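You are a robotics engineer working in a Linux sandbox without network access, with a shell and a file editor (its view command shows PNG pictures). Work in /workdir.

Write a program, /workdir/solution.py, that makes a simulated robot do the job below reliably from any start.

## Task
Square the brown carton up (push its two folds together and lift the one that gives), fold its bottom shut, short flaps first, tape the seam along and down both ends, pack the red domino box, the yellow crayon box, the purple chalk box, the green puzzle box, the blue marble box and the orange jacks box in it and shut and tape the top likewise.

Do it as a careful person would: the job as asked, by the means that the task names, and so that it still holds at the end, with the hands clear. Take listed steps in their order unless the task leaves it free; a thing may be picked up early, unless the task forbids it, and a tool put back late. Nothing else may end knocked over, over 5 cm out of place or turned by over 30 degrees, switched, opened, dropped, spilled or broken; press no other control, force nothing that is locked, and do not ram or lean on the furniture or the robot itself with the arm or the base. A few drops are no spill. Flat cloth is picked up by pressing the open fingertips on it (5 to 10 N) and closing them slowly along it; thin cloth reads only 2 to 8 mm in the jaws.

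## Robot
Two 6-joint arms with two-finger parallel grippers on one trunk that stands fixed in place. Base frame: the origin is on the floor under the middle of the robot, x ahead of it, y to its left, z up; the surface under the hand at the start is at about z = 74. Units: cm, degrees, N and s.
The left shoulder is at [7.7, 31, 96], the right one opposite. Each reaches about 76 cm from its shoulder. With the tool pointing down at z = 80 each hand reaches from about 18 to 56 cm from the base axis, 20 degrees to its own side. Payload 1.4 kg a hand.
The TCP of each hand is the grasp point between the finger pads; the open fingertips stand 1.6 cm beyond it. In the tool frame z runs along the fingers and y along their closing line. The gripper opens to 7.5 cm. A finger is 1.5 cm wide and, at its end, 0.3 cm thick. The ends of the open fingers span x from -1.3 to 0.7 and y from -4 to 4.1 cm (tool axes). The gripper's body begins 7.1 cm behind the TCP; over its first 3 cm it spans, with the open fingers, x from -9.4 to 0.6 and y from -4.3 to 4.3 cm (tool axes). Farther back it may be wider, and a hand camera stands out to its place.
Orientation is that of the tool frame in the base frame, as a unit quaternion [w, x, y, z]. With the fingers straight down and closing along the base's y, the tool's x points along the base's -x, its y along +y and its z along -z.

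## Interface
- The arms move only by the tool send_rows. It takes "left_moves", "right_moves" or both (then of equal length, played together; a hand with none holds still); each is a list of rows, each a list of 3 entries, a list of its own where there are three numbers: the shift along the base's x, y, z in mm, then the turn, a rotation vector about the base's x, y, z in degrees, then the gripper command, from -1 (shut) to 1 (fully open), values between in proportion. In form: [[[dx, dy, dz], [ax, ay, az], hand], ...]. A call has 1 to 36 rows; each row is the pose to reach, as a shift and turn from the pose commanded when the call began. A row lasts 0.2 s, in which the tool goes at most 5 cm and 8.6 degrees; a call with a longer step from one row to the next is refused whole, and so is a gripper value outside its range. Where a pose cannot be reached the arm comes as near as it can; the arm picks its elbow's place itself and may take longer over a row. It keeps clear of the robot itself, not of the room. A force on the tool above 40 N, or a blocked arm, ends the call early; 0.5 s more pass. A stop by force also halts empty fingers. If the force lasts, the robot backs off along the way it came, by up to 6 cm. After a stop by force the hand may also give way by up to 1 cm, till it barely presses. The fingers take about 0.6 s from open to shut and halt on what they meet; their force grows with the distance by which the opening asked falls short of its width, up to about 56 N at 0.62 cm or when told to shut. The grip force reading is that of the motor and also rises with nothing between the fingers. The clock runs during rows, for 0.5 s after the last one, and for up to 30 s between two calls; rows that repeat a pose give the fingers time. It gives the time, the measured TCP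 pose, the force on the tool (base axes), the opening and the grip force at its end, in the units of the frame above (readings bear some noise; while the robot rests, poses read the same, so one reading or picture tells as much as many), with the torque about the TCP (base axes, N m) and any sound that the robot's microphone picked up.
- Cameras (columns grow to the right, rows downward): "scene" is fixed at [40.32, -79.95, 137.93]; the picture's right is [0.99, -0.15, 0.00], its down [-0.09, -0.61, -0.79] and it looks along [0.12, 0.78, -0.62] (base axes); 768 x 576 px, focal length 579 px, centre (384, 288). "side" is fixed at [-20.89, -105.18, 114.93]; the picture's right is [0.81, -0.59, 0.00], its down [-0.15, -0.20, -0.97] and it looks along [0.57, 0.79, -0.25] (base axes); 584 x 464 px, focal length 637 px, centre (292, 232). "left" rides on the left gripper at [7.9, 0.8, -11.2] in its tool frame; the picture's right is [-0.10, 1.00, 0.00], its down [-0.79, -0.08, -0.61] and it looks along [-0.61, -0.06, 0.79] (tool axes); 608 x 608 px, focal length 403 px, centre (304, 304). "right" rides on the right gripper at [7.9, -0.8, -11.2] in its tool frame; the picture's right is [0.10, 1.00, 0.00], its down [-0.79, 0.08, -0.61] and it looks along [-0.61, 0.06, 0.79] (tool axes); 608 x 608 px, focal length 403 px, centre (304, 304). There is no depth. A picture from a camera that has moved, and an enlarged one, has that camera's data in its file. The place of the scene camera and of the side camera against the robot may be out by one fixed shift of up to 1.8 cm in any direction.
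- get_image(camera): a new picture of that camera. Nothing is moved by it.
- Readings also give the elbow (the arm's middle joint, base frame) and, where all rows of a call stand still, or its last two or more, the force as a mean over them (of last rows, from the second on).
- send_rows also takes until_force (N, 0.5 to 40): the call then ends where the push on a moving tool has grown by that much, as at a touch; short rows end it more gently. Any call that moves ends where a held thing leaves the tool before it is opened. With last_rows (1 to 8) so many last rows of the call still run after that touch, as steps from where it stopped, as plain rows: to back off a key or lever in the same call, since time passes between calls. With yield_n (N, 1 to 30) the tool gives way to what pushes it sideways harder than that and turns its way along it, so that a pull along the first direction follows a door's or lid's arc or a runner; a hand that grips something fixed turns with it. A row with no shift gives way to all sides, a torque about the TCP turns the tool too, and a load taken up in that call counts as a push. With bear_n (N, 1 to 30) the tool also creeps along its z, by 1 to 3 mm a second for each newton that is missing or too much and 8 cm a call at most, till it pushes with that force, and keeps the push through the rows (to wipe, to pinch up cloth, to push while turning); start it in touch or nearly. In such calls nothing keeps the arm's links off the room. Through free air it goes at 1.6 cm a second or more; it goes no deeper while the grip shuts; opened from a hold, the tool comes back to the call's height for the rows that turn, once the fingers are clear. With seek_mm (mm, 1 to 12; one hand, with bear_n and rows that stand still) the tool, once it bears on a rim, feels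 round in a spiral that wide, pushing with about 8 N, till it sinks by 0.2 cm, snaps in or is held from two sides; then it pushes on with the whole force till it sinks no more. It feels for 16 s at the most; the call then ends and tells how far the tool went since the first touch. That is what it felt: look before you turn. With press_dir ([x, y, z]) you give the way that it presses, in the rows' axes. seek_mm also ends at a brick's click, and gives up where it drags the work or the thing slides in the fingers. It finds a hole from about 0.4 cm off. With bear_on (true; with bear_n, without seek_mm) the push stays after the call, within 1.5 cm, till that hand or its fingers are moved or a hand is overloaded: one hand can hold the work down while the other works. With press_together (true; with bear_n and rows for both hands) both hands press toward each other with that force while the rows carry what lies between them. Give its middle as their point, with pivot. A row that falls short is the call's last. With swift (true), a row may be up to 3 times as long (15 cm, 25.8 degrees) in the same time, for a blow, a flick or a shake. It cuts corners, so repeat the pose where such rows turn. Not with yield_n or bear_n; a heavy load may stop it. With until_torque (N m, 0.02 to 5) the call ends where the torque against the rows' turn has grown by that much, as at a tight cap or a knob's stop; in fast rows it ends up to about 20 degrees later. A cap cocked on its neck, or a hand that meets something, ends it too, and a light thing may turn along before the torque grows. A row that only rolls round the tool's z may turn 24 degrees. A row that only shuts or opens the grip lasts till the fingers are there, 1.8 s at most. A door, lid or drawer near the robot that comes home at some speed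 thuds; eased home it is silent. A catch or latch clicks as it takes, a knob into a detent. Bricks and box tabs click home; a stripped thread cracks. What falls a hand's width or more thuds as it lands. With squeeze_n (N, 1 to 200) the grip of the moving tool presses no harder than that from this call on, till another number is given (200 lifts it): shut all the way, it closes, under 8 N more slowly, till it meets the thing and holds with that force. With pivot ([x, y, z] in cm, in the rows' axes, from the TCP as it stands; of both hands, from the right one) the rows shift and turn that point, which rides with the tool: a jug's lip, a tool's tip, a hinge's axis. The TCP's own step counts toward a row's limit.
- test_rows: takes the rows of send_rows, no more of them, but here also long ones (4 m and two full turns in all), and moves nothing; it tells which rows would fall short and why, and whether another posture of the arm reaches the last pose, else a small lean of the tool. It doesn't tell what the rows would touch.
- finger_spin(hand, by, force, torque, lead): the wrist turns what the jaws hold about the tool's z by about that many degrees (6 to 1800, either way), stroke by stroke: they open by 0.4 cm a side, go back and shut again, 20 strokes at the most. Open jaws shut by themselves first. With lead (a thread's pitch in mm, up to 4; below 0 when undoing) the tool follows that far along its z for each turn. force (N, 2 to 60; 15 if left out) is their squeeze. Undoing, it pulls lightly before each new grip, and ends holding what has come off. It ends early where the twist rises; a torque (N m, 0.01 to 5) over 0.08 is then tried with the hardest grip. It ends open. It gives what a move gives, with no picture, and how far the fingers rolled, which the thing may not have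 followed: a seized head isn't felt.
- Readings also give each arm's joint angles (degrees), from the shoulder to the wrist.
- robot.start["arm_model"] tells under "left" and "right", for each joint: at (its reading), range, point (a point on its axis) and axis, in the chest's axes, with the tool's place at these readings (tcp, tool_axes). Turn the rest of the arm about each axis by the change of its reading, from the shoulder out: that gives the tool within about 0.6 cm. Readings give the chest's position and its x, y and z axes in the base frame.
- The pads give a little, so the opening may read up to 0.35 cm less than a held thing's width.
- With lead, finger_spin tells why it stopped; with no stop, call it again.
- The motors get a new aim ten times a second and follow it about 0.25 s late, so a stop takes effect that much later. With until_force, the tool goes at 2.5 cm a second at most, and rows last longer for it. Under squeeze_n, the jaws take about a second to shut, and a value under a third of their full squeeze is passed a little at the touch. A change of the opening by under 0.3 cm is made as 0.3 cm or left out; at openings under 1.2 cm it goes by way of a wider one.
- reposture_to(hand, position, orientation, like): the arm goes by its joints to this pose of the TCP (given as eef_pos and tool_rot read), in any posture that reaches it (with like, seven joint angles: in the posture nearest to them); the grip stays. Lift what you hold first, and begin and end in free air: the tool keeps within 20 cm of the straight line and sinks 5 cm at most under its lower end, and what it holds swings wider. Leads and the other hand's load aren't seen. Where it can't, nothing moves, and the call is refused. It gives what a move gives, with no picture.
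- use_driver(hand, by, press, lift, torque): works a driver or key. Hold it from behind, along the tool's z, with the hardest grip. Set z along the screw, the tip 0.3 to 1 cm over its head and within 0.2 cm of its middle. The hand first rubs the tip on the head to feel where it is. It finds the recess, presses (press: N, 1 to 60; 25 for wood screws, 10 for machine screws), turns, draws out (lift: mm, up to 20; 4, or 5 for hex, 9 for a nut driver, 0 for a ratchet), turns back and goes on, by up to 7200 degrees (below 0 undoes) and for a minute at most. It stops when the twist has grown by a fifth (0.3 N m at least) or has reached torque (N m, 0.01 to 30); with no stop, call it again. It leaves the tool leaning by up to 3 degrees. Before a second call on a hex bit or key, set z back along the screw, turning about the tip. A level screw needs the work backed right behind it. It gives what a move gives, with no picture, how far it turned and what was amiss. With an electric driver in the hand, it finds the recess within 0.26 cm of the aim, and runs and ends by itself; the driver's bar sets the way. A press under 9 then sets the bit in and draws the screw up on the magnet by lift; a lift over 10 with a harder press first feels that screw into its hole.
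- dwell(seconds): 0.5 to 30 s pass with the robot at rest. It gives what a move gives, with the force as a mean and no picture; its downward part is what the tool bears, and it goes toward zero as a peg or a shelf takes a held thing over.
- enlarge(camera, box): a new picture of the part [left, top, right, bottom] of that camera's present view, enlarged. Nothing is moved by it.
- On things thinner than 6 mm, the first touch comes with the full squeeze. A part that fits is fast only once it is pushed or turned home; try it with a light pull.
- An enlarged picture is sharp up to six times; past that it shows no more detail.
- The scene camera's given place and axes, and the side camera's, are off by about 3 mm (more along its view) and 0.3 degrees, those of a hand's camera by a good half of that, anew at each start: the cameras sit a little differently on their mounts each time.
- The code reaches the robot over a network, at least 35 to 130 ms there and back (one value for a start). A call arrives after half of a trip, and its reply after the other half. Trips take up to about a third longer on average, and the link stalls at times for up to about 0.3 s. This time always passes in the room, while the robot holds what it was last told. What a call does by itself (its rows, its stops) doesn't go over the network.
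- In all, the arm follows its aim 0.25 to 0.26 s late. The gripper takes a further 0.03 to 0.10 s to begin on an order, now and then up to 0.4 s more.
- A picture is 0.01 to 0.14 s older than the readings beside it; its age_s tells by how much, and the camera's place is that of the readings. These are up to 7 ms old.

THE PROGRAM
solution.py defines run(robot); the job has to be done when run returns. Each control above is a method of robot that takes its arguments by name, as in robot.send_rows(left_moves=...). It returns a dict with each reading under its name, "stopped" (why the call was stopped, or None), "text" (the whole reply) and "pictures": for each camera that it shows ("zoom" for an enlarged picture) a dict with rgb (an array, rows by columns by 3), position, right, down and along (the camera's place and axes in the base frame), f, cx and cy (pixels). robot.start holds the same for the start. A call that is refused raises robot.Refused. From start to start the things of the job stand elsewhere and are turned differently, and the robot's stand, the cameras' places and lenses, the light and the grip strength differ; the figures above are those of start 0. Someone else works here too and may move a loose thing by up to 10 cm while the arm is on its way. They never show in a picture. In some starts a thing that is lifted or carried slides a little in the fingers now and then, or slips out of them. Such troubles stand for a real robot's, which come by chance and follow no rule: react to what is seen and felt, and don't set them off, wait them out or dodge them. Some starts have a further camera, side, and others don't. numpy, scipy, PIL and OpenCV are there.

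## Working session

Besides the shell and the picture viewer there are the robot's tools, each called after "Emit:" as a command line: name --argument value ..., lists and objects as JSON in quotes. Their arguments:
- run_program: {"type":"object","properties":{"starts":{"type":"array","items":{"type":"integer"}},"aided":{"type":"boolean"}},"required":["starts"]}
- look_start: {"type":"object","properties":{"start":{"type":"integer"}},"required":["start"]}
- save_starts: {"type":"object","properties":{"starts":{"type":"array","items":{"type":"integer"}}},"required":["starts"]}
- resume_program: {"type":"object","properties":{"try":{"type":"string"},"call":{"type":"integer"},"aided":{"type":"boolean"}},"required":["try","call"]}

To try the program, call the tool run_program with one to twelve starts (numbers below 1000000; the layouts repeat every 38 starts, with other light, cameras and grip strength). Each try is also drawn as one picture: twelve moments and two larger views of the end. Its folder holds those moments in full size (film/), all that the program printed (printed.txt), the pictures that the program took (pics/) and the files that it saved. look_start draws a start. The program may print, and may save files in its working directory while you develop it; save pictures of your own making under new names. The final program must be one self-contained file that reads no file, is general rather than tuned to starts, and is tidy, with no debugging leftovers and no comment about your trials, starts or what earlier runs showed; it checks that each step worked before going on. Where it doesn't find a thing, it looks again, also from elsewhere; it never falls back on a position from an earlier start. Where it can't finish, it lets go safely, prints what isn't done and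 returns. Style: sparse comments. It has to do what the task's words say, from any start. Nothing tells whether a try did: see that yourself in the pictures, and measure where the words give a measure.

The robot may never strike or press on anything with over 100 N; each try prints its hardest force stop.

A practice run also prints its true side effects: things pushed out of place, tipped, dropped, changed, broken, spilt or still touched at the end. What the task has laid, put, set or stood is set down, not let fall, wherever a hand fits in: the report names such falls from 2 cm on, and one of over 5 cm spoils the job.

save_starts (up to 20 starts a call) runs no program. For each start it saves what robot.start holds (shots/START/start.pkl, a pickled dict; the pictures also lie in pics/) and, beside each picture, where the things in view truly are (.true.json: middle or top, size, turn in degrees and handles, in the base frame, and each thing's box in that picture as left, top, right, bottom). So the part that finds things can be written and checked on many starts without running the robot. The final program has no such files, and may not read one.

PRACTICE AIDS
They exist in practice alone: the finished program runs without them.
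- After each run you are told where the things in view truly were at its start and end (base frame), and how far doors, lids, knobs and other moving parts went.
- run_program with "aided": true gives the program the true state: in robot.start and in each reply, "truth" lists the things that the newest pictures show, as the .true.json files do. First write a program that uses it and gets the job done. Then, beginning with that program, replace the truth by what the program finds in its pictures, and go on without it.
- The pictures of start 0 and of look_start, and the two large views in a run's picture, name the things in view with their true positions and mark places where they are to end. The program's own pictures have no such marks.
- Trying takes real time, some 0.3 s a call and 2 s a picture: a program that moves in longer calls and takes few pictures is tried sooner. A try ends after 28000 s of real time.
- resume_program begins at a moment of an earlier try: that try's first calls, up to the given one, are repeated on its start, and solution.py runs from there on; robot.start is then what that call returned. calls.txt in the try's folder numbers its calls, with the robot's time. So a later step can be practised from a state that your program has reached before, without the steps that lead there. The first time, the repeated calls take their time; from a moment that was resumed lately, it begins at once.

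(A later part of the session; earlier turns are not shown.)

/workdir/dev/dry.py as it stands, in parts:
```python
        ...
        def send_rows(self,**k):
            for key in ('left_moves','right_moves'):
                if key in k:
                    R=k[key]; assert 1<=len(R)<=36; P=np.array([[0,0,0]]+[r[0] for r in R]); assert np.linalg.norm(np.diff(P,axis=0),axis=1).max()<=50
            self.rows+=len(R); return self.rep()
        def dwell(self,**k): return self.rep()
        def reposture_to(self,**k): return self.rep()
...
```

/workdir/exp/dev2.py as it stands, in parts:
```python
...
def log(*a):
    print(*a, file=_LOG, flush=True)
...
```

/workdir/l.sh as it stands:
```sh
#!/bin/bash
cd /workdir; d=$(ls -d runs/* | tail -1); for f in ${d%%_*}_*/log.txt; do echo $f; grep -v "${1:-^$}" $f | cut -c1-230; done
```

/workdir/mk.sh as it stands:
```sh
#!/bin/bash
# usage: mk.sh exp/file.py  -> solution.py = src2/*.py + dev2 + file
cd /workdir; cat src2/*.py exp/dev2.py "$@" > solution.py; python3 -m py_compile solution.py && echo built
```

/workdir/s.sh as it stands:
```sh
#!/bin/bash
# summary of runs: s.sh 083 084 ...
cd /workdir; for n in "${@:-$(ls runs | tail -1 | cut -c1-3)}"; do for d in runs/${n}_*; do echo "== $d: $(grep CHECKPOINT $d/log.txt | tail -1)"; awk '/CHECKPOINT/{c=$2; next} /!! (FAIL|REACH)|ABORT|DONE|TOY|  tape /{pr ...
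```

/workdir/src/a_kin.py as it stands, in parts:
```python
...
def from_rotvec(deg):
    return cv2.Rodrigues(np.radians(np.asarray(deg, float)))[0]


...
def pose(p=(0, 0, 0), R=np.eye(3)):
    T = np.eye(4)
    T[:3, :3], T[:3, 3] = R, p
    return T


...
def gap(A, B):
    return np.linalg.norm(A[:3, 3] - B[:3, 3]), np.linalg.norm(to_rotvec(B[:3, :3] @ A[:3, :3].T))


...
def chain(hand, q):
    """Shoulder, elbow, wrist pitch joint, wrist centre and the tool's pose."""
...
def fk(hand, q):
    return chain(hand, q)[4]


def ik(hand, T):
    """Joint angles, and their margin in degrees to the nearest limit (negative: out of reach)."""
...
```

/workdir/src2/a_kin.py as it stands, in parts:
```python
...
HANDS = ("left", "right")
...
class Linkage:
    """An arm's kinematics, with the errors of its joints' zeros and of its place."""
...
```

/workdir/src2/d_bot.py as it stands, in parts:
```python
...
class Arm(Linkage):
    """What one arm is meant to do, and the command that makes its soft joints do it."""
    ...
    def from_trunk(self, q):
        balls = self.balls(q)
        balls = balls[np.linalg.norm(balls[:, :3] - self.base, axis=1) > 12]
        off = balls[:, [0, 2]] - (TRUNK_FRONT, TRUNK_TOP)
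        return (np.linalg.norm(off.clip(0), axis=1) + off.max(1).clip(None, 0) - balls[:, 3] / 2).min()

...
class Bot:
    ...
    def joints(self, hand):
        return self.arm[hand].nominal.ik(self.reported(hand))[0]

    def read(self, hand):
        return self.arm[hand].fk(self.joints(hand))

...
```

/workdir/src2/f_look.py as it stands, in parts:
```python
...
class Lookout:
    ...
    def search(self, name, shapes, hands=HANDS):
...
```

```bash
cd /workdir; EX=TOY ./s.sh 102
```

```text
== runs/102_start10: CHECKPOINT end call 1535 t 2323.9 real 2733
  [stand]  tape [ 0.8 14.8] rips 8 True
  [stand]  tape [ 0.8 14.8] rips 8 True
  [stand]  tape [ 0.8 14.8] rips 9 True
  [stand]  !! FAIL fold_and_tape:2306>tape_half:2282 the tape does not stick
  [stand]  tape [ 6.3 15.8] rips 8 True
  [turned]  tape [ 6.3 21.3] rips 10 True
  [orange]  tape [ 6.8 15.8] rips 11 True
  [half2]  !! FAIL slide:1609>clamp:1583 stopped in row 1 (left hand): the arm was blocked (hand on something outside); the commanded pose is
  [half2]  !! FAIL slide:1609>clamp:1583 stopped in row 2 (left hand): the arm was blocked (hand on something outside); the commanded pose is
  [half2]  !! FAIL slide:1609>clamp:1583 stopped in row 2 (left hand): the arm was blocked (hand on something outside); the commanded pose is
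  [turned2]  tape [ 6.8 21.3] rips 11 True
  [end]DONE
== runs/102_start13: CHECKPOINT stand call 172 t 286.8 real 227
  [stand]  !! FAIL up_the_wall:1785>go:1779 stopped in row 3 (right hand): the arm was blocked; the commanded pose is now the measured one
  [stand]  !! FAIL up_the_wall:1785>go:1779 stopped in row 3 (right hand): the arm was blocked; the commanded pose is now the measured one
  [stand]  !! FAIL up_the_wall:1785>go:1779 stopped in row 3 (right hand): the arm was blocked; the commanded pose is now the measured one
  [stand]  !! FAIL up_the_wall:1785>go:1779 stopped in row 3 (right hand): the arm was blocked; the commanded pose is now the measured one
  [stand]  !! FAIL up_the_wall:1785>go:1779 stopped in row 3 (right hand): the arm was blocked; the commanded pose is now the measured one
  [stand]ABORT Failure('stopped in row 3 (right hand): the arm was blocked; the commanded pose is now the measured one') [('main', 2666), ('_persisting', 2658), ('persist', 2425), ('g'
== runs/102_start16: CHECKPOINT stand call 180 t 285.5 real 238
  [stand]  !! FAIL fold_and_tape:2302>fold_far_flap:2201 stopped in row 10 (left hand): the arm was blocked; the commanded pose is now the measured one
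  [stand]  !! FAIL fold_and_tape:2302>fold_far_flap:2196 the fingers have missed the far flap's end
  [stand]  !! FAIL fold_and_tape:2302>fold_far_flap:2201 stopped in row 13 (left hand): the arm was blocked; the commanded pose is now the measured one
  [stand]  !! FAIL fold_and_tape:2302>fold_far_flap:2201 stopped in row 13 (left hand): the arm was blocked; the commanded pose is now the measured one
  [stand]  !! FAIL fold_and_tape:2302>fold_far_flap:2201 stopped in row 13 (left hand): the arm was blocked; the commanded pose is now the measured one
  [stand]ABORT Failure('stopped in row 13 (left hand): the arm was blocked; the commanded pose is now the measured one') [('main', 2666), ('_persisting', 2658), ('persist', 2425), ('g'
== runs/102_start18: CHECKPOINT stand call 173 t 266.7 real 210
  [stand]  !! FAIL fold_and_tape:2302>fold_far_flap:2201 stopped in row 10 (left hand): the arm was blocked; the commanded pose is now the measured one
  [stand]  !! FAIL fold_and_tape:2302>fold_far_flap:2196 the fingers have missed the far flap's end
  [stand]  !! FAIL fold_and_tape:2302>fold_far_flap:2196 the fingers have missed the far flap's end
  [stand]  !! FAIL fold_and_tape:2302>fold_far_flap:2196 the fingers have missed the far flap's end
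  [stand]  !! FAIL fold_and_tape:2302>fold_far_flap:2196 the fingers have missed the far flap's end
  [stand]ABORT Failure("the fingers have missed the far flap's end") [('main', 2666), ('_persisting', 2658), ('persist', 2425), ('g', 2652), ('fold_and_tape', 2302), ('fold_far_flap', 
== runs/102_start19: CHECKPOINT end call 1427 t 2099.0 real 2459
  [stand]  tape [ 6.3 14.3] rips 8 True
  [half]  !! FAIL slide:1609>clamp:1583 stopped in row 2 (left hand): the arm was blocked (hand on something outside); the commanded pose is
  [turned]  tape [ 6.8 21.3] rips 8 True
  [orange]  tape [ 6.8 16.3] rips 9 True
  [half2]  !! FAIL slide:1609>clamp:1583 stopped in row 4 (left hand): the arm was blocked (hand on something outside); the commanded pose is
  [half2]  !! FAIL slide:1609>clamp:1583 stopped in row 2 (left hand): the arm was blocked (hand on something outside); the commanded pose is
  [half2]  !! FAIL slide:1609>clamp:1583 stopped in row 1 (left hand): the arm was blocked (hand on something outside); the commanded pose is
  [turned2]  tape [ 6.8 21.3] rips 10 True
  [end]DONE
== runs/102_start20: CHECKPOINT end call 1549 t 2520.1 real 2709
  [stand]  tape [ 6.3 15.8] rips 8 True
  [half]  !! FAIL slide:1609>clamp:1583 stopped in row 2 (left hand): the arm was blocked (hand on something outside); the commanded pose is
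  [turned]  tape [ 6.3 21.3] rips 9 True
  [upright]  !! FAIL pack:2394>take:1311 stopped in row 5 (right hand): the held thing left the tool; the commanded pose is now the measured 
  [orange]  tape [ 6.8 16.3] rips 12 True
  [half2]  !! FAIL slide:1609>clamp:1583 stopped in row 6 (left hand): the arm was blocked (hand on something outside); the commanded pose is
  [half2]  !! FAIL slide:1609>clamp:1583 stopped in row 2 (left hand): the arm was blocked (hand on something outside); the commanded pose is
  [half2]  !! FAIL slide:1609>clamp:1583 stopped in row 4 (left hand): the arm was blocked (hand on something outside); the commanded pose is
  [turned2]  tape [ 6.8 21.3] rips 12 True
  [end]DONE
== runs/102_start21: CHECKPOINT end call 1401 t 2173.4 real 2428
  [stand]  tape [ 6.3 15.8] rips 8 True
  [turned]  tape [ 6.3 21.3] rips 9 True
  [yellow]  !! FAIL put:1349>release:1322 stopped in row 4 (left hand): the held thing left the tool; the commanded pose is now the measured o
  [orange]  !! FAIL fold_far_flap:2184>turn_in:2172 stopped in row 3 (left hand): the arm was blocked; the commanded pose is now the measured one
  [orange]  tape [ 6.8 15.8] rips 11 True
  [turned2]  tape [ 6.8 21.3] rips 11 True
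  [end]DONE
== runs/102_start22: CHECKPOINT end call 1774 t 2685.5 real 2846
  [stand]  !! FAIL pick_gun:1736>take:1311 stopped in row 6 (right hand): the held thing left the tool; the commanded pose is now the measured 
  [stand]  tape [ 6.3 15.8] rips 9 True
  [turned]  tape [ 6.3 21.3] rips 9 True
  [upright]  !! FAIL pack:2394>take:1311 stopped in row 5 (right hand): the held thing left the tool; the commanded pose is now the measured 
  [purple]  !! FAIL put:1348>travel:898 stopped in row 23 (left hand): the held thing left the tool; the commanded pose is now the measured 
  [purple]  !! FAIL take:1287>plan:1339 the green has moved
  [green]  !! FAIL pack:2394>take:1311 stopped in row 5 (right hand): the held thing left the tool; the commanded pose is now the measured 
  [orange]  tape [ 6.8 16.3] rips 11 True
  [half2]  !! FAIL clamp:1573>approach:1491 the carton has moved
  [half2]  !! FAIL slide:1609>clamp:1583 stopped in row 3 (left hand): the arm was blocked; the commanded pose is now the measured one
  [half2]  !! FAIL slide:1609>clamp:1583 stopped in row 2 (left hand): the arm was blocked (hand on something outside); the commanded pose is
  [half2]  !! FAIL slide:1609>clamp:1583 stopped in row 2 (left hand): the arm was blocked; the commanded pose is now the measured one
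  [turned2]  tape [ 6.8 21.3] rips 10 True
  [end]DONE
```

```bash
cd /workdir; sed -n '1583p;2201p;1785p' solution.py; grep -n "up_the_wall\|strip" runs/102_start13/trace.txt | head -4 | cut -c1-200;  grep -B3 -A1 -m1 "STOP" runs/102_start13/log.txt | cut -c1-220; echo; grep -B8 -m1 "fold_far_flap:2201" runs/102_start16/trace.txt | cut -c1-200;  grep -B3 -m1 "STOP" runs/102_start16/log.txt | cut -c1-220; echo; grep -B8 -m1 "fold_far_flap:2201" runs/102_start18/trace.txt | cut -c1-200;  grep -B3 -m1 "STOP" runs/102_start18/log.txt | cut -c1-220; cat dev/rows.py | head -20
```

```text
            bot.move(**{h: shifted(U, lag[h]) for h, U in goals.items()}, step=1.0, turn=4,
            go(wall + 2.5, -6.2, step=1.5, steer=0)
        bot.move(left=end_grip(74), push={"left": -7 * Z}, turn=2.5)
174:299 strip:1797>travel:898 l [44.9 -9.3 90.8] e[-0.6  0.7 -0.6] r3 w3.61 p[ -0.  -0. -24.] r [ 46.8 -31.   86.3] e[ 0.6 -0.4  0.7] r1 w2.18
175:303 up_the_wall:1785>go:1779 l [45.  -9.5 91.2] e[0. 0. 0.] r0 w3.63 r [ 45.5 -27.3  84.2] e[0. 0. 0.] r0 w2.18
206:347 strip:1797>travel:898 l [44.9 -4.6 90.9] e[-0.3  0.1 -0.5] r1 w3.6 p[ -0.  -0. -18.] r [ 46.3 -31.4  86.3] e[ 0.7 -0.5  0.6] r1 w2.18
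207:351 up_the_wall:1785>go:1779 l [45.  -5.  91.5] e[0. 0. 0.] r0 w3.63 r [ 44.8 -27.5  83.8] e[0. 0. 0.] r0 w2.18
  see fold_and_tape:2302>fold_far_flap:2214 (43.9,-12.9,-88)->(42.8,-12.6,-89) r-90 w90 n175 sh0.91 sc0.67 v1 | [35.6, -12.6, 86.1] yaw -89.0 tilt 90 wall 90.6 bbf=90 lbf=90 rbf=90
  see fold_and_tape:2304>fold_near_flap:2247 (42.8,-12.6,-89)->(45.7,-12.4,-88) r-90 w90 n201 sh0.84 sc0.70 v1 | [38.3, -12.5, 86.1] yaw -89.0 tilt 91 wall 90.7 bbf=90 fbf=90 lbf=90 rbf=90
  held [-0.   0.1 -0.2 -0.  -2.7 -2.1] mid [ 47.1 -39.2  99.7] tilt 88 ([47.2, -38.5, 98.6], 89)
  !! STOP up_the_wall:1785>go:1779 stopped in row 3 (right hand): the arm was blocked; the commanded pose is now the measured one
  !! FAIL up_the_wall:1785>go:1779 stopped in row 3 (right hand): the arm was blocked; the commanded pose is now the measured one

239 fold_far_flap:2184>turn_in:2172 l [50.1 -7.8 91. ] e[ 0.1 -0.2 -0. ] r1 w0.3 p[-0. -0. -2.] r [ 49.9 -19.4  91.1] e[-0.1 -0.1  0.1] r1 w0.3 p[-0. -0. -7.]
241 fold_and_tape:2302>fold_far_flap:2185 l [50.1 -7.8 91.1] e[ 0.1 -0.1  0.1] r1 w1.98 r [ 49.9 -19.3  91.2] e[-0.1 -0.1  0.2] r1 w0.3 p[-0. -0. -5.]
242 fold_and_tape:2302>fold_far_flap:2186 l [46.1 -5.3 93.8] e[-0.1 -0.  -0.3] r0 w1.98 r [ 49.9 -19.3  91.2] e[-0.1 -0.1  0.2] r1 w0.3 p[-0. -0. -5.]
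243 fold_far_flap:2192>settle:813 l [46.3 -5.5 94.4] e[ 0.1 -0.3  0.3] r1 w1.98 r [ 49.9 -19.3  91.2] e[-0.1 -0.1  0.2] r1 w0.3 p[-0. -0. -5.]
244 fold_far_flap:2193>jaws:839 l [46.3 -5.5 94.4] e[ 0.1 -0.3  0.2] r1 w0.3 r [ 49.9 -19.4  91.2] e[-0.  -0.1  0.2] r1 w0.3 p[-0. -0. -5.]
245 fold_and_tape:2302>fold_far_flap:2197 l [46.3 -5.4 94.1] e[ 0.1 -0.2 -0.1] r1 w0.3 p[-0. -0. -6.] r [ 50.  -19.3  91.4] e[ 0.  -0.1  0.4] r1 w0.3
246 fold_far_flap:2199>jaws:839 l [46.3 -5.4 94. ] e[ 0.1 -0.2 -0.1] r1 w0.3 p[-0. -0. -6.] r [ 50.3 -19.3  91.7] e[ 0.3 -0.1  0.7] r2 w1.98
247 fold_and_tape:2302>fold_far_flap:2200 l [46.2 -5.5 94. ] e[-0.  -0.3 -0.1] r1 w0.3 p[-0. -0. -6.] r [ 43.3 -24.4  96.6] e[0.  0.1 0.1] r0 w2.01
248 fold_and_tape:2302>fold_far_flap:2201 l [44.8 -5.4 91.9] e[0. 0. 0.] r0 w0.3
  see stand:2066>set_on_end:2058 (43.0,-13.0,-90)->(43.0,-13.5,-91) r-90 w90 n344 sh0.88 sc0.58 v1 | [35.0, -13.7, 86.1] yaw -90.0 tilt 90 wall 89.4 
CHECKPOINT stand call 180 t 285.5 real 238
  see fold_and_tape:2300>fold_short_flaps:2108 (43.0,-13.5,-91)->(43.0,-13.4,-90) r-90 w90 n226 sh0.92 sc0.51 v1 | [35.0, -13.8, 86.1] yaw -90.0 tilt 90 wall 89.1 lbf=64 rbf=63
  !! STOP fold_and_tape:2302>fold_far_flap:2201 stopped in row 10 (left hand): the arm was blocked; the commanded pose is now the measured one

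232 fold_far_flap:2184>turn_in:2172 l [50.4 -7.3 91.4] e[ 0.3 -0.4  0.4] r1 w0.29 p[-0. -0. -7.] r [ 50.7 -18.7  91.1] e[ 0.2 -0.1  0.1] r1 w0.29 p[-0. -0. -9.]
234 fold_and_tape:2302>fold_far_flap:2185 l [50.2 -7.2 91.2] e[ 0.2 -0.3  0.2] r1 w2.0 r [ 50.9 -18.7  91.4] e[ 0.3 -0.1  0.3] r1 w0.29 p[-0. -0. -5.]
235 fold_and_tape:2302>fold_far_flap:2186 l [46.7 -4.6 93.2] e[ 0.6  0.1 -0.9] r1 w2.0 r [ 50.8 -18.5  91.4] e[ 0.3 -0.   0.4] r1 w0.29 p[-0. -0. -5.]
236 fold_far_flap:2192>settle:813 l [46.2 -4.8 93.5] e[ 0.1 -0.1 -0.6] r0 w2.0 r [ 50.8 -18.5  91.4] e[ 0.3 -0.   0.4] r1 w0.29 p[-0. -0. -5.]
237 fold_far_flap:2193>jaws:839 l [46.4 -4.8 94.3] e[ 0.3 -0.1  0.2] r1 w0.29 r [ 50.8 -18.5  91.4] e[0.2 0.  0.4] r1 w0.29 p[-0. -0. -5.]
238 fold_and_tape:2302>fold_far_flap:2197 l [46.3 -4.8 94. ] e[ 0.2 -0.1 -0.1] r1 w0.29 p[-0. -0. -6.] r [ 50.9 -18.4  91.6] e[0.3 0.1 0.5] r2 w0.29
239 fold_far_flap:2199>jaws:839 l [46.3 -4.8 94. ] e[ 0.2 -0.1 -0.1] r1 w0.29 p[-0. -0. -6.] r [ 51.  -18.4  91.7] e[0.4 0.1 0.7] r2 w1.98
240 fold_and_tape:2302>fold_far_flap:2200 l [46.  -4.9 94. ] e[-0.2 -0.2 -0.1] r1 w0.29 p[-0. -0. -6.] r [ 44.3 -24.3  96.6] e[ 0.2 -0.1  0.1] r0 w2.0
241 fold_and_tape:2302>fold_far_flap:2201 l [45.  -4.9 92.2] e[0. 0. 0.] r0 w0.29
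  see stand:2066>set_on_end:2058 (43.0,-13.0,-90)->(43.3,-12.7,-89) r-90 w90 n399 sh0.87 sc0.50 v1 | [34.5, -12.4, 86.1] yaw -88.0 tilt 90 wall 88.4 
CHECKPOINT stand call 173 t 266.7 real 210
  see fold_and_tape:2300>fold_short_flaps:2108 (43.3,-12.7,-89)->(43.3,-13.0,-87) r-90 w90 n265 sh0.85 sc0.49 v1 | [34.5, -12.9, 86.1] yaw -87.0 tilt 90 wall 88.5 lbf=65 rbf=62
  !! STOP fold_and_tape:2302>fold_far_flap:2201 stopped in row 10 (left hand): the arm was blocked; the commanded pose is now the measured one
import pickle,numpy as np,sys
np.set_printoptions(precision=1,suppress=True,linewidth=200)
G={}; exec(open('/workdir/src2/a_kin.py').read(),G)
def load(p):
    f=open(p,'rb'); out=[]
    while True:
        try: out.append(pickle.load(f))
        except EOFError: return out
J={r[0]:r for r in load(f'/workdir/runs/{sys.argv[1]}/joints.pk')}; h=sys.argv[2]
for n in map(int,sys.argv[3:]):
    r=J[n]; L=G['Linkage'](h); T0=L.fk(r[3][h][0]); print(n,'from',r[3][h][0],'ended',r[3][h][1]); R=r[2][h+'_moves']
    for k,row in enumerate(R):
        T=G['pose'](T0[:3,3]+np.array(row[0])/10,G['from_rotvec'](np.array(row[1]))@T0[:3,:3]); q,m=L.ik(T)
        if k%max(1,len(R)//6)==0: print('  ',k+1,q,round(m,1))
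```

```bash
cd /workdir; cat > dev/stops.py <<'E'
import pickle,numpy as np,sys,glob,re
np.set_printoptions(precision=1,suppress=True,linewidth=200)
exec(open('/workdir/src2/a_kin.py').read())
def load(p):
    f=open(p,'rb'); out=[]
    while True:
        try: out.append(pickle.load(f))
        except EOFError: return out
for d in sorted(glob.glob(f'/workdir/runs/{sys.argv[1]}*')):
    J={r[0]:r for r in load(d+'/joints.pk')}; tr=open(d+'/trace.txt').read().splitlines(); stops=[l for l in open(d+'/log.txt') if '!! STOP' in l]; k=0
    for l in tr:
        if k<len(stops) and 'e[0. 0. 0.] r0' in l and l.split()[1].split('>')[-1]==stops[k].split()[2].split('>')[-1] and int(l.split()[0]) in J:
            s=stops[k]; k+=1; m=re.search(r'row (\d+) \((\w+) hand\): the arm was blocked',s)
            if not m: continue
            n,h=int(l.split()[0]),m[2]; r=J[n]; L=Linkage(h); T0=L.fk(r[3][h][0]); R=r[2][h+'_moves']; row=R[int(m[1])-1]
            T=pose(T0[:3,3]+np.array(row[0])/10,from_rotvec(np.array(row[1]))@T0[:3,:3]); q=L.ik(T)[0]; M=L.fk(r[3][h][1])
            print(d[-7:],n,l.split()[1].split('>')[-1],f'{m[1]}/{len(R)}',h[0],'out' if 'outside' in s else '','cmd',q.round(),'cmd-meas',(q-r[3][h][1]),np.array(gap(T,M)),'push',r[3][h][4].round())
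E
python3 dev/stops.py 102
```

```text
start10 1330 clamp:1583 1/1 l out cmd [ 48.  26. 135. -43.  95.  96.] cmd-meas [ 0.2 -2.1 -1.6 -9.6  2.1  2.3] [ 7.2 13.8] push [ 6. -6. -0.]
start10 1362 clamp:1583 2/2 l out cmd [ 45.  32. 125. -36.  92.  95.] cmd-meas [ 1.3 -2.8 -1.1 -9.3 -0.   2.6] [ 7.4 13.5] push [ 4. -6. -0.]
start10 1394 clamp:1583 2/2 l out cmd [ 45.  34. 129. -51.  64. -64.] cmd-meas [ 0.8 -2.4 -1.  -8.6  1.2 -0.2] [ 6.4 12.1] push [ 5. -6. -0.]
start13 303 go:1779 3/3 r  cmd [-13. -22. 140. -33.  74.   5.] cmd-meas [ 0.7 -2.4 -0.4 -8.7  0.7  0.5] [ 5.4 11.3] push [0. 0. 0.]
start13 351 go:1779 3/3 r  cmd [-13. -23. 141. -32.  75.   5.] cmd-meas [ 0.7 -3.  -0.2 -9.1  0.9  0.8] [ 5.8 12. ] push [0. 0. 0.]
start13 397 go:1779 3/3 r  cmd [-13. -23. 141. -32.  74.   5.] cmd-meas [ 0.5 -2.8  0.2 -9.7  0.7  1. ] [ 5.6 12. ] push [0. 0. 0.]
start13 447 go:1779 3/3 r  cmd [-13. -22. 139. -29.  74.   5.] cmd-meas [ 0.4 -2.5 -0.1 -9.5  0.6  0.7] [ 5.5 11.9] push [0. 0. 0.]
start13 494 go:1779 3/3 r  cmd [-14. -23. 141. -30.  73.   5.] cmd-meas [ 0.6 -2.1 -0.4 -8.6  0.6  0.8] [ 5.2 10.9] push [0. 0. 0.]
start16 248 fold_far_flap:2201 10/10 l  cmd [ 31.  39. 131. -55.  46. -77.] cmd-meas [0.  2.8 2.6 9.8 2.  1. ] [ 8.  15.9] push [-0. -0. -7.]
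start16 304 fold_far_flap:2201 13/13 l  cmd [ 34.  37. 136. -58.  53. -76.] cmd-meas [0.6 2.7 2.2 9.8 0.7 1.1] [ 7.9 15.3] push [-0. -0. -7.]
start16 360 fold_far_flap:2201 13/13 l  cmd [ 32.  38. 134. -57.  49. -76.] cmd-meas [0.4 2.7 2.1 9.6 0.8 1.1] [ 7.6 15.1] push [-0. -0. -7.]
start16 390 fold_far_flap:2201 13/13 l  cmd [ 34.  35. 140. -61.  56. -76.] cmd-meas [0.4 3.  2.3 8.9 0.6 1.2] [ 7.8 15. ] push [-0. -0. -7.]
start18 241 fold_far_flap:2201 10/10 l  cmd [ 32.  39. 136. -60.  49. -78.] cmd-meas [ 0.3  3.4  2.6 11.4  0.5  1.3] [ 9.2 18.2] push [-0. -0. -7.]
start19 385 clamp:1583 2/2 l out cmd [ 45.  18. 123. -20.  92.  95.] cmd-meas [ 0.6 -2.4 -0.8 -7.2  1.4  1.9] [ 5.7 10.6] push [ 3. -5. -0.]
start19 1214 clamp:1583 4/4 l out cmd [ 42.  34. 122. -35.  84.  88.] cmd-meas [ 1.8 -3.1 -0.8 -9.3 -1.4  2.5] [ 7.4 13.2] push [ 3. -7. -0.]
start19 1245 clamp:1583 2/2 l out cmd [ 43.  34. 127. -50.  60. -66.] cmd-meas [ 1.2 -2.8 -1.4 -7.7  1.  -0.6] [ 6.7 12.2] push [ 5. -6. -0.]
start19 1277 clamp:1583 1/1 l out cmd [ 48.  33. 131. -57.  70. -58.] cmd-meas [ 0.6 -1.8 -1.  -7.5  2.1 -0.5] [ 5.5 10.6] push [ 5. -5. -0.]
start20 469 clamp:1583 2/2 l out cmd [ 44.  17. 140. -50.  90.  75.] cmd-meas [ 0.5 -2.1 -1.3 -8.5  1.6  1.6] [ 6.2 12. ] push [ 5. -5. -0.]
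start20 1339 clamp:1583 6/6 l out cmd [ 48.  35. 131. -59.  98.  60.] cmd-meas [ 1.2 -3.  -1.3 -8.4 -0.7  2.2] [ 7.4 13.3] push [ 3. -7. -0.]
start20 1370 clamp:1583 2/2 l out cmd [ 43.  34. 127. -50.  60. -67.] cmd-meas [ 1.6 -2.4 -1.1 -8.2  0.1  0.1] [ 6.4 11.7] push [ 5. -6. -0.]
start20 1400 clamp:1583 4/4 l out cmd [ 47.  34. 130. -54.  65. -63.] cmd-meas [ 0.7 -2.5 -1.3 -8.1  2.1 -0.7] [ 6.5 12.3] push [ 5. -6. -0.]
start21 1037 turn_in:2172 3/3 l  cmd [ 45.  44. 112. -16.  91. -63.] cmd-meas [-0.4  4.9  3.6  9.3 -1.5  0.4] [11.2 17.8] push [-0. -0. -9.]
```

```bash
cd /workdir; cat > /tmp/a.py <<'E'
import pickle,numpy as np,sys,glob,re
np.set_printoptions(precision=1,suppress=True,linewidth=200)
exec(open('/workdir/dev/V.py').read())
np.set_printoptions(precision=1,suppress=True,linewidth=200)
def load(p):
    f=open(p,'rb'); out=[]
    while True:
        try: out.append(pickle.load(f))
        except EOFError: return out
S={'10':[1330,1362,1394],'13':[303,351,397,447,494],'16':[248,304,360,390],'18':[241],'19':[385,1214,1245,1277],'20':[469,1339,1370,1400],'21':[1037]}
rows=[]
for s,ns in S.items():
    d='/workdir/runs/102_start'+s; L_=load(d+'/joints.pk'); tr={int(l.split()[0]):l.split()[1].split('>')[-1] for l in open(d+'/trace.txt')}
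    for prev,r in zip(L_,L_[1:]):
        for h in HANDS:
            R=r[2].get(h+'_moves')
            if not R: continue
            A=Arm(h); T0=A.fk(r[3][h][0]); row=R[-1]; T=pose(T0[:3,3]+np.array(row[0])/10,from_rotvec(np.array(row[1]))@T0[:3,:3]); q=A.ik(T)[0]; M=A.fk(r[3][h][1])
            g=gap(T,M)
            if g[0]>4.5:
                M0=A.fk(prev[3][h][1]); ch=A.chain(r[3][h][1])
                rows.append((r[0] in ns and h==('right' if s=='13' else 'left'),tr.get(r[0],'?'),h[0],round(g[0],1),round(g[1]),np.round(q-r[3][h][1]),round(A.from_trunk(r[3][h][1]),1),round(A.from_trunk(q),1),round(A.chain(q)[4][2,3],1),len(R),round(gap(T0,T)[0],1),round(gap(M0,M)[0],1)))
for r in rows:
    if r[0]: print(*r[1:])
print()
import collections
by=collections.defaultdict(list)
for r in rows:
    if not r[0]: by[r[1],r[2]].append(r)
for k,v in by.items():
    if max(r[3] for r in v)>6.5 or k[0].startswith(('go','clamp')): print(len(v),*max(v,key=lambda r:r[3])[1:])
E
python3 /tmp/a.py
```

```text
clamp:1583 l 7.2 14 [  0.  -2.  -2. -10.   2.   2.] 3.7 7.7 87.1 1 0.8 1.4
clamp:1583 l 7.4 14 [ 1. -3. -1. -9. -0.  3.] 7.8 10.0 85.9 2 1.0 1.1
clamp:1583 l 6.4 12 [ 1. -2. -1. -9.  1. -0.] 8.3 10.0 85.8 2 1.4 1.5
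go:1779 r 5.4 11 [ 1. -2. -0. -9.  1.  1.] 19.2 21.6 111.1 3 3.5 4.3
go:1779 r 5.8 12 [ 1. -3. -0. -9.  1.  1.] 18.8 21.4 111.3 3 3.5 4.5
go:1779 r 5.6 12 [  0.  -3.   0. -10.   1.   1.] 18.9 21.5 111.1 3 3.5 4.5
go:1779 r 5.5 12 [  0.  -2.  -0. -10.   1.   1.] 19.0 21.6 110.9 3 3.5 4.6
go:1779 r 5.2 11 [ 1. -2. -0. -9.  1.  1.] 18.5 21.4 110.8 3 3.5 4.2
fold_far_flap:2201 l 8.0 16 [ 0.  3.  3. 10.  2.  1.] 13.5 11.8 83.0 10 5.3 2.8
fold_far_flap:2201 l 7.9 15 [ 1.  3.  2. 10.  1.  1.] 11.7 10.0 83.1 13 5.5 3.6
fold_far_flap:2201 l 7.6 15 [ 0.  3.  2. 10.  1.  1.] 12.6 11.0 83.3 13 5.6 3.6
fold_far_flap:2201 l 7.8 15 [0. 3. 2. 9. 1. 1.] 10.7 9.0 83.1 13 6.2 3.6
fold_far_flap:2201 l 9.2 18 [ 0.  3.  3. 11.  0.  1.] 11.8 9.8 82.5 10 5.2 2.3
clamp:1583 l 5.7 11 [ 1. -2. -1. -7.  1.  2.] 11.8 15.0 93.7 2 1.5 1.8
clamp:1583 l 7.4 13 [ 2. -3. -1. -9. -1.  3.] 9.8 11.2 86.5 4 2.3 3.3
clamp:1583 l 6.7 12 [ 1. -3. -1. -8.  1. -1.] 9.5 11.0 86.1 2 0.8 0.9
clamp:1583 l 5.5 11 [ 1. -2. -1. -8.  2. -0.] 7.1 8.8 86.5 1 0.5 1.3
clamp:1583 l 6.2 12 [ 1. -2. -1. -8.  2.  2.] 4.7 8.3 92.8 2 1.2 1.0
clamp:1583 l 7.4 13 [ 1. -3. -1. -8. -1.  2.] 6.1 7.3 86.1 6 2.9 3.2
clamp:1583 l 6.4 12 [ 2. -2. -1. -8.  0.  0.] 10.0 11.1 86.2 2 0.9 1.9
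clamp:1583 l 6.5 12 [ 1. -2. -1. -8.  2. -1.] 6.8 8.8 86.1 4 3.3 5.7
turn_in:2172 l 11.2 18 [-0.  5.  4.  9. -2.  0.] 16.3 13.5 75.6 3 2.2 0.2

7 raise_fold:1949 l 7.3 14 [  5.  -1.  -1. -10.  -7.   2.] 12.0 12.2 80.0 6 4.5 0.3
7 raise_fold:1949 r 8.6 16 [  5.  -1.  -0.   2. -16.   4.] 13.1 13.3 77.2 6 4.5 0.4
7 ? l 7.3 15 [  4.  -3.   4. -12.  -9.   2.] 11.7 12.2 80.0 7 0.0 1.8
7 ? r 8.2 18 [  4.   1.  -0.   0. -18.   2.] 12.9 12.7 77.5 7 0.0 2.4
14 raise_fold:1956 l 6.8 13 [ 4. -1. -1. -9. -7.  2.] 12.0 12.2 79.7 2 0.5 1.4
14 raise_fold:1956 r 7.5 16 [  4.  -1.  -0.   1. -16.   3.] 13.4 13.5 78.7 2 1.5 0.2
40 turn_in:2172 l 11.4 18 [ 0.  6.  3.  9. -1.  0.] 15.7 12.6 76.4 3 2.7 0.6
38 turn_in:2172 r 8.5 16 [-0.  2.  3. 10.  1.  1.] 19.8 15.4 85.0 3 1.0 0.4
9 jaws:839 l 9.7 17 [ 0.  6.  4.  6.  5. -0.] 20.3 15.5 84.6 4 0.0 0.0
14 fold_far_flap:2197 l 7.4 14 [-0.  3.  2.  8.  0.  1.] 19.0 17.2 87.3 4 6.0 0.3
9 fold_far_flap:2201 l 8.1 15 [0. 3. 3. 9. 2. 1.] 11.0 9.1 85.7 10 3.3 2.6
9 fold_far_flap:2209 r 8.4 17 [0. 4. 4. 5. 8. 1.] 20.6 17.7 80.4 4 7.0 0.6
9 fold_far_flap:2212 r 9.0 16 [0. 6. 5. 4. 7. 1.] 20.5 16.9 78.1 3 2.4 0.4
72 fold_near_flap:2241 r 9.8 19 [ 0.  6.  4.  6. 10.  1.] 20.4 16.0 77.2 3 0.0 0.0
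9 fold_near_flap:2241 l 6.9 12 [-0.  5.  1.  5.  2.  1.] 19.0 14.3 88.0 3 3.3 0.4
9 fold_near_flap:2245 l 10.5 19 [-0.  7.  2.  9.  4.  1.] 18.9 14.0 84.9 4 4.1 0.5
423 go:1779 l 10.1 16 [1. 7. 5. 4. 4. 0.] 19.8 16.0 83.9 5 0.2 0.0
185 go:1779 r 6.8 13 [ 1.  2.  3.  7.  1. -5.] 21.6 16.9 100.9 4 1.8 2.0
21 hold_down:2262 l 10.1 16 [-1.  7.  3.  5.  5. -0.] 18.2 14.1 77.3 4 12.0 3.1
80 clamp:1583 l 7.8 13 [ 0. -2. -3. -7.  1.  2.] 6.8 10.4 85.3 1 0.3 0.2
8 turn_in:2165 l 6.7 10 [-0.  4.  3.  4.  0.  0.] 13.7 13.2 80.9 4 1.2 0.2
23 clamp:1583 r 6.4 15 [ 4.  2.  1.  9. -5.  2.] 12.3 12.0 79.6 2 0.6 0.6
4 clamp:1576 l 5.9 11 [ 4. -1.  1.  5. -7.  1.] 11.8 12.0 79.8 6 7.8 2.5
```

```bash
cd /workdir; grep -E "^ *(302|303|304)\b" runs/102_start13/calls.txt | cut -c1-400; grep -E "^ *(247|248)\b" runs/102_start16/calls.txt | cut -c1-400; ls runs/102_start13 | grep -v "^s[0-9]" | tr '\n' ' '; ls runs/102_start13/pics | head -3; grep -h STOP runs/102_start10/log.txt | head -2; ls runs/102_start16/s*png | tail -8 | xargs -n1 basename; python3 - <<'E'
import pickle,numpy as np
exec(open('/workdir/dev/V.py').read())
def load(p):
    f=open(p,'rb'); out=[]
    while True:
        try: out.append(pickle.load(f))
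        except EOFError: return out
for s in (13,10,19,20,21):
    L=load(f'runs/102_start{s}/joints.pk'); tr={int(l.split()[0]):l.split()[1] for l in open(f'runs/102_start{s}/trace.txt')}
    for r in L:
        if tr.get(r[0],'').startswith('up_the_wall:1785'):
            A=Arm('right'); T0=A.fk(r[3]['right'][0]); R=r[2]['right_moves']; row=R[-1]; T=pose(T0[:3,3]+np.array(row[0])/10,from_rotvec(np.array(row[1]))@T0[:3,:3]); q=A.ik(T)[0]
            print(s,r[0],len(R),q.round(),(q-r[3]['right'][1]).round(1),np.round(gap(T,A.fk(r[3]['right'][1])),1)); break
E
```

```text
302 443.2 s enlarge
303 446.5 s send_rows
304 447.9 s send_rows
247 351.0 s send_rows
248 354.0 s send_rows
cal.ck calls.txt film film.png joints.pk log.txt pics printed.txt room.ck solution.py square.ck stand.ck survey.ck trace.txt 000_left.json
000_left.png
000_right.json
  !! STOP slide:1609>clamp:1583 stopped in row 1 (left hand): the arm was blocked (hand on something outside); the commanded pose is now the measured one
  !! STOP slide:1609>clamp:1583 stopped in row 2 (left hand): the arm was blocked (hand on something outside); the commanded pose is now the measured one
s068_approach_right.png
s069_see_carton_scene.png
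s070_see_carton_left.png
s071_see_carton_right.png
s072_approach_scene.png
s073_approach_left.png
s074_approach_right.png
s075_abort_snap.png
13 303 3 [-13. -22. 140. -33.  74.   5.] [ 0.7 -2.4 -0.4 -8.7  0.7  0.5] [ 5.4 11.3]
10 319 3 [-13. -14. 135. -25.  72.   8.] [ 0.6 -2.2 -0.1 -7.2  1.3  0.6] [4.4 9.4]
19 283 3 [-13. -18. 138. -27.  73.   8.] [ 0.8 -2.4 -0.4 -6.7  1.7  0.6] [4.5 9.3]
20 405 3 [-14. -17. 136. -27.  74.   7.] [ 0.6 -2.5 -0.2 -6.6  1.3  0.5] [4.5 9.2]
21 299 3 [-15. -19. 139. -23.  69.  10.] [ 0.8 -2.1 -0.1 -7.   1.5  0.7] [4.1 9. ]
```

```bash
cd /workdir; cat > exp/x1.py <<'E'
def main(robot):
    f=open('/workdir/runs/102_start13/joints.pk','rb'); J={}
    while True:
        try: r=pickle.load(f); J[r[0]]=r
        except EOFError: break
    r=J[303]; L=Linkage('right'); T0=L.fk(r[3]['right'][0]); R=r[2]['right_moves']; log(R)
    def q_of(d):
        w,x,y,z=d['right_tool_rot']; return L.ik(pose(d['right_eef_pos'],Rotation.from_quat([x,y,z,w]).as_matrix()))[0]
    def tell(tag,d,T): log(tag,d['clock'],d['stopped'],(L.ik(T)[0]-q_of(d)).round(1),np.round(gap(T,L.fk(q_of(d))),1),d['right_contact_force'],d['right_wrist_torque'])
    def at(row): return pose(T0[:3,3]+np.array(row[0])/10,from_rotvec(np.array(row[1]))@T0[:3,:3])
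    def back():
        x,y,z,w=Rotation.from_matrix(T0[:3,:3]).as_quat(); tell(' back',robot.reposture_to(hand='right',position=T0[:3,3].tolist(),orientation=[w,x,y,z]),T0)
    tell('start',robot.start if 'clock' in robot.start else robot.dwell(seconds=.5),T0)
    def part(t): return [(t*np.array(R[-1][0])).tolist(),(t*np.array(R[-1][1])).tolist(),R[-1][2]]
    for tag,rows,o in (('same',R,{}),('repeat',R+R[-1:]*3,{}),('slow',[part(t) for t in np.linspace(.1,1,10)],{}),('one',R[-1:],{}),('until',R,dict(until_force=40)),('swift',R,dict(swift=True)),('half',[part(.25),part(.5)],{}),('more',[part(t) for t in (.3,.6,.9,1.2,1.4)],{})):
        d=robot.send_rows(right_moves=rows,**o); tell(tag,d,at(rows[-1]))
        if tag=='same': log(d['text'][:900])
        back()
E
./mk.sh exp/x1.py
```

```text
built
```

Emit:
resume_program --try "102_start13" --call 302

```text
start 13: the program ran to its end; ended at 468 s after 16 calls; force stops 0; side effects: post carton back bottom is still touched; post carton front bottom is still touched; post gun is still touched; picture: runs/103_start13/film.png
truly, at the start (base frame, cm): brown carton middle [43.5, -9.5, 74.2], turned -90.0 degrees; red domino box middle [33.8, 9.5, 75.7], turned -163.0 degrees; brown carton inside top [39.5, -9.5, 81.8], turned -90.0 degrees; yellow crayon box middle [47.8, 13.5, 75.1], turned -129.0 degrees; purple chalk box middle [62.7, 25.8, 75.3], turned -54.0 degrees; green puzzle box middle [60.8, 9.8, 75.8], turned -80.0 degrees; blue marble box middle [43.4, 25.0, 75.8], turned -143.0 degrees; orange jacks box middle [53.0, 33.1, 75.5], turned -38.0 degrees; brown carton front bottom flap middle [35.1, -9.5, 74.2], turned to 0.0 degrees (shut 90.0, open 0.0); brown carton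 left bottom flap middle [35.5, -6.0, 74.8], turned to 0.0 degrees (shut 90.0, open 0.0); brown carton back bottom flap middle [35.1, -24.5, 75.1], turned to 0.0 degrees (shut 90.0, open 0.0); brown carton left wall middle [43.5, -6.0, 74.8], turned to 2.0 degrees (shut 90.0, open 0.0); brown carton right bottom flap middle [35.5, -28.0, 74.4], turned to -0.0 degrees (shut 90.0, open 0.0); brown carton back wall middle [43.5, -24.5, 75.1], turned to 178.0 degrees (shut 90.0, open 0.0); pink gift tray middle [45.0, 67.8, 76.5], turned -90.0 degrees; brown carton right wall middle [43.5, -28.0, 74.4], turned to 2.0 degrees (shut 90.0, open 0.0)
truly, at the end (base frame, cm): brown carton middle [38.3, -12.7, 86.1], turned -89.0 degrees; red domino box middle [33.8, 9.5, 75.7], turned -163.0 degrees; brown carton inside top [46.0, -12.6, 90.0], turned -89.0 degrees; yellow crayon box middle [47.8, 13.5, 75.1], turned -129.0 degrees; purple chalk box middle [62.7, 25.8, 75.3], turned -54.0 degrees; green puzzle box middle [60.8, 9.8, 75.8], turned -80.0 degrees; blue marble box middle [43.4, 25.0, 75.8], turned -143.0 degrees; orange jacks box middle [53.0, 33.1, 75.5], turned -38.0 degrees; brown carton left bottom flap middle [45.9, -5.2, 90.3], turned to 89.2 degrees (shut 90.0, open 0.0); brown carton front bottom flap middle [42.0, -12.7, 91.5], turned to 77.6 degrees (shut 90.0, open 0.0); brown carton back bottom flap middle [49.9, -12.4, 91.2], turned to 80.8 degrees (shut 90.0, open 0.0); red tape gun middle [47.3, -38.5, 99.7], turned 80.0 degrees; brown carton left wall middle [45.8, -1.4, 86.1], turned to 90.6 degrees (shut 90.0, open 0.0); brown carton back wall middle [53.6, -12.4, 86.0], turned to 89.4 degrees (shut 90.0, open 0.0); brown carton right bottom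 flap middle [46.0, -19.9, 90.3], turned to 89.1 degrees (shut 90.0, open 0.0); brown carton right wall middle [46.1, -23.7, 86.1], turned to 90.6 degrees (shut 90.0, open 0.0)
truly, parts that move: brown carton front bottom flap turns from 90 (shut) to 0 (open) degrees: 0 at the start, -1.2 to 90.3 on the way, 77.6 at the end; brown carton left bottom flap turns from 90 (shut) to 0 (open) degrees: 0 at the start, 0 to 125.1 on the way, 89.2 at the end; brown carton back bottom flap turns from 90 (shut) to 0 (open) degrees: 0 at the start, -0.9 to 90.3 on the way, 80.8 at the end; brown carton left wall turns from 90 (shut) to 0 (open) degrees: 2 at the start, 2 to 135 on the way, 90.6 at the end; brown carton right bottom flap turns from 90 (shut) to 0 (open) degrees: -0 at the start, -0 to 128.9 on the way, 89.1 at the end; brown carton back wall turns from 90 (shut) to 0 (open) degrees: 178 at the start, 45 to 178 on the way, 89.4 at the end; brown carton right wall turns from 90 (shut) to 0 (open) degrees: 2 at the start, 2 to 135 on the way, 90.6 at the end; brown carton left top flap turns from 90 (shut) to 0 (open) degrees: 0 at the start, 0 to 0 on the way, -0 at the end
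```

```bash
cd /workdir; ./l.sh
```

```text
runs/103_start13/log.txt
[[[-1.1362456130245846, 9.104646453549634, -2.1696682660281397], [1.1657033209198686, -1.190571915264159, -1.627277553095496], -1.0], [[-2.615509701719816, 21.780483649331615, -3.9865084544240403], [1.1545684477677607, -2.54734155
start 443.2 None [ 0.6 -2.3 -0.3 -5.7 -0.8 -0.6] [4.1 8.8] [4.5, -3.3, -1.2] [0.02, 0.06, -0.07]
same 445.1 stopped in row 3 (right hand): the arm was blocked; the commanded pose is now the measured one [ 0.8 -2.8 -0.1 -9.5  0.6  0.5] [ 5.8 12.3] [0.2, -0.2, -1.4] [-0.01, -0.16, -0.02]
clock: 445.1
left_eef_pos: [45.73, -8.28, 92.29]
left_tool_rot: [0.222, 0.662, 0.673, -0.244]
left_contact_force: [0.0, 0.0, 4.1]
left_wrist_torque: [0.04, -0.02, 0.0]
left_gripper_width: 3.63
left_grasp_force: 0.7
left_joint angles: [38.0, 52.1, 0.0, 46.0, 57.1, 59.7, -44.3]
left_elbow: [24.01, 16.01, 112.2]
right_eef_pos: [45.83, -34.61, 105.36]
right_tool_rot: [0.652, 0.023, 0.756, 0.057]
right_contact_force: [0.2, -0.2, -1.4]
right_wrist_torque: [-0.01, -0.16, -0.02]
right_gripper_width: 2.18
right_grasp_force: 52.6
right_joint angles: [-14.1, -18.8, 0.0, 140.6, -23.1, 72.8, 4.2]
right_elbow: [-0.3, -28.39, 120.99]
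right joints allow a turn about the tool's z of: [110.0, -120.0]
chest position: [0.0, 0.01, 95.99]
chest axes: [[1.0, 0.0, 0.0], [0.0, 1.0, 0.0], [0.0, 0.0, 1.0]]
stops so far: 1
stopped in row 3 (right hand): the arm was blocked; the commanded pose is now the measured on
 back 446.1 None [-0.5 -0.5 -2.6 -3.8 -2.9 -0.4] [4.  7.5] [-2.0, 0.8, -5.7] [0.04, 0.02, -0.01]
repeat 448.4 stopped in row 6 (right hand): the arm was blocked; the commanded pose is now the measured one [ 0.5 -2.3 -0.5 -8.2  0.2  0.4] [ 5.2 10.8] [-0.6, -0.3, -1.1] [-0.05, -0.18, 0.02]
 back 449.4 None [-0.6 -0.3 -2.8 -3.5 -3.2 -0.5] [3.9 7.2] [-2.9, 1.7, -6.0] [0.05, 0.02, -0.02]
slow 452.5 stopped in row 10 (right hand): the arm was blocked; the commanded pose is now the measured one [ 0.7 -2.2 -0.5 -8.3  0.6  0.5] [ 5.2 10.8] [0.3, -0.7, -0.7] [0.0, -0.17, 0.0]
 back 453.5 None [-0.5 -0.4 -2.6 -3.9 -3.  -0.5] [4.  7.5] [-2.3, 0.2, -5.4] [0.04, 0.02, -0.05]
one 454.8 stopped in row 1 (right hand): the arm was blocked; the commanded pose is now the measured one [ 0.8 -2.8 -0.6 -9.3  1.5  0.9] [ 6.1 12.4] [0.2, 1.5, -2.8] [0.0, -0.17, -0.08]
 back 455.8 None [-0.5 -0.5 -2.8 -4.  -2.8 -0.5] [4.2 7.9] [-2.1, 1.1, -4.8] [0.05, 0.09, -0.05]
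until 458.3 stopped in row 3 (right hand): the arm was blocked; the commanded pose is now the measured one [ 0.3 -2.5 -0.3 -8.7  0.   0.8] [ 5.4 11.3] [-0.6, -1.2, -1.2] [-0.01, -0.14, 0.02]
 back 459.3 None [-0.4 -0.4 -2.7 -3.6 -3.  -0.5] [3.9 7.4] [-3.1, 1.3, -5.0] [0.05, 0.01, -0.02]
swift 461.0 stopped in row 3 (right hand): the arm was blocked; the commanded pose is now the measured one [ 0.5 -2.1 -0.5 -9.5  0.5  0.7] [ 5.6 11.9] [-1.4, -0.6, -2.0] [-0.02, -0.15, -0.03]
 back 462.0 None [-0.4 -0.5 -2.5 -4.2 -2.7 -0.4] [4.  7.7] [-3.1, 0.9, -4.2] [0.02, 0.07, -0.07]
half 463.5 stopped in row 2 (right hand): the arm was blocked; the commanded pose is now the measured one [ 0.5 -2.  -0.6 -8.3  0.7  0.9] [ 5.1 10.6] [-2.3, -0.8, -2.1] [-0.05, -0.21, 0.01]
 back 464.4 None [-0.6 -0.6 -3.1 -5.7 -2.1 -0.2] [5.2 9.7] [-2.5, 1.2, -6.2] [0.09, 0.07, -0.05]
more 466.6 stopped in row 5 (right hand): the arm was blocked; the commanded pose is now the measured one [ 0.5 -2.1 -0.7 -9.7  0.5  0.5] [ 6.  12.5] [-0.1, -0.7, -0.6] [-0.01, -0.16, -0.01]
 back 467.6 None [-0.5 -0.2 -2.4 -2.8 -3.7 -0.6] [3.3 6.5] [-3.5, 1.1, -4.8] [0.03, -0.04, 0.02]
```

```bash
cd /workdir; python3 - <<'E'
s=open('exp/x1.py').read()
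i=s.index("    for tag,rows,o in")
s=s[:i]+'''    g=lambda row,v:[row[0],row[1],v]
    S=[[0,0,0],[0,0,0],-1]
    for tag,rows,o in (('yield',R,dict(yield_n=30)),('grip',R+[g(R[-1],-.7)],{}),('torque',R,dict(until_torque=5)),('tiny',[part(.05)],{}),('quarter',[part(.25)],{}),('still',[S,S],{}),('overshoot',R+[part(1.5),part(1.5),part(1.2),part(1.),part(1.)],{}),('away',[part(-.3),part(-.6)],{}),('y',[[[0,30,0],[0,0,0],-1]],{}),('up',[[[0,0,20],[0,0,0],-1]],{}),('pitch',[[[0,0,0],[0,-4,0],-1]],{}),('down',[[[0,0,-20],[0,0,0],-1]],{})):
        d=robot.send_rows(right_moves=rows,**o); tell(tag,d,at(rows[-1])); 
        if not d['stopped']: tell('  again',robot.send_rows(right_moves=[S]),at(rows[-1]))
        back()
'''
open('exp/x1.py','w').write(s.replace("tell(' back',robot.reposture_to(hand='right',position=T0[:3,3].tolist(),orientation=[w,x,y,z]),T0)","robot.reposture_to(hand='right',position=T0[:3,3].tolist(),orientation=[w,x,y,z]); tell('     back',robot.dwell(seconds=.5),T0)").replace("; log(R)","").replace("d['stopped'],(","'STOP' if d['stopped'] else '',("))
E
./mk.sh exp/x1.py
```

```text
built
```

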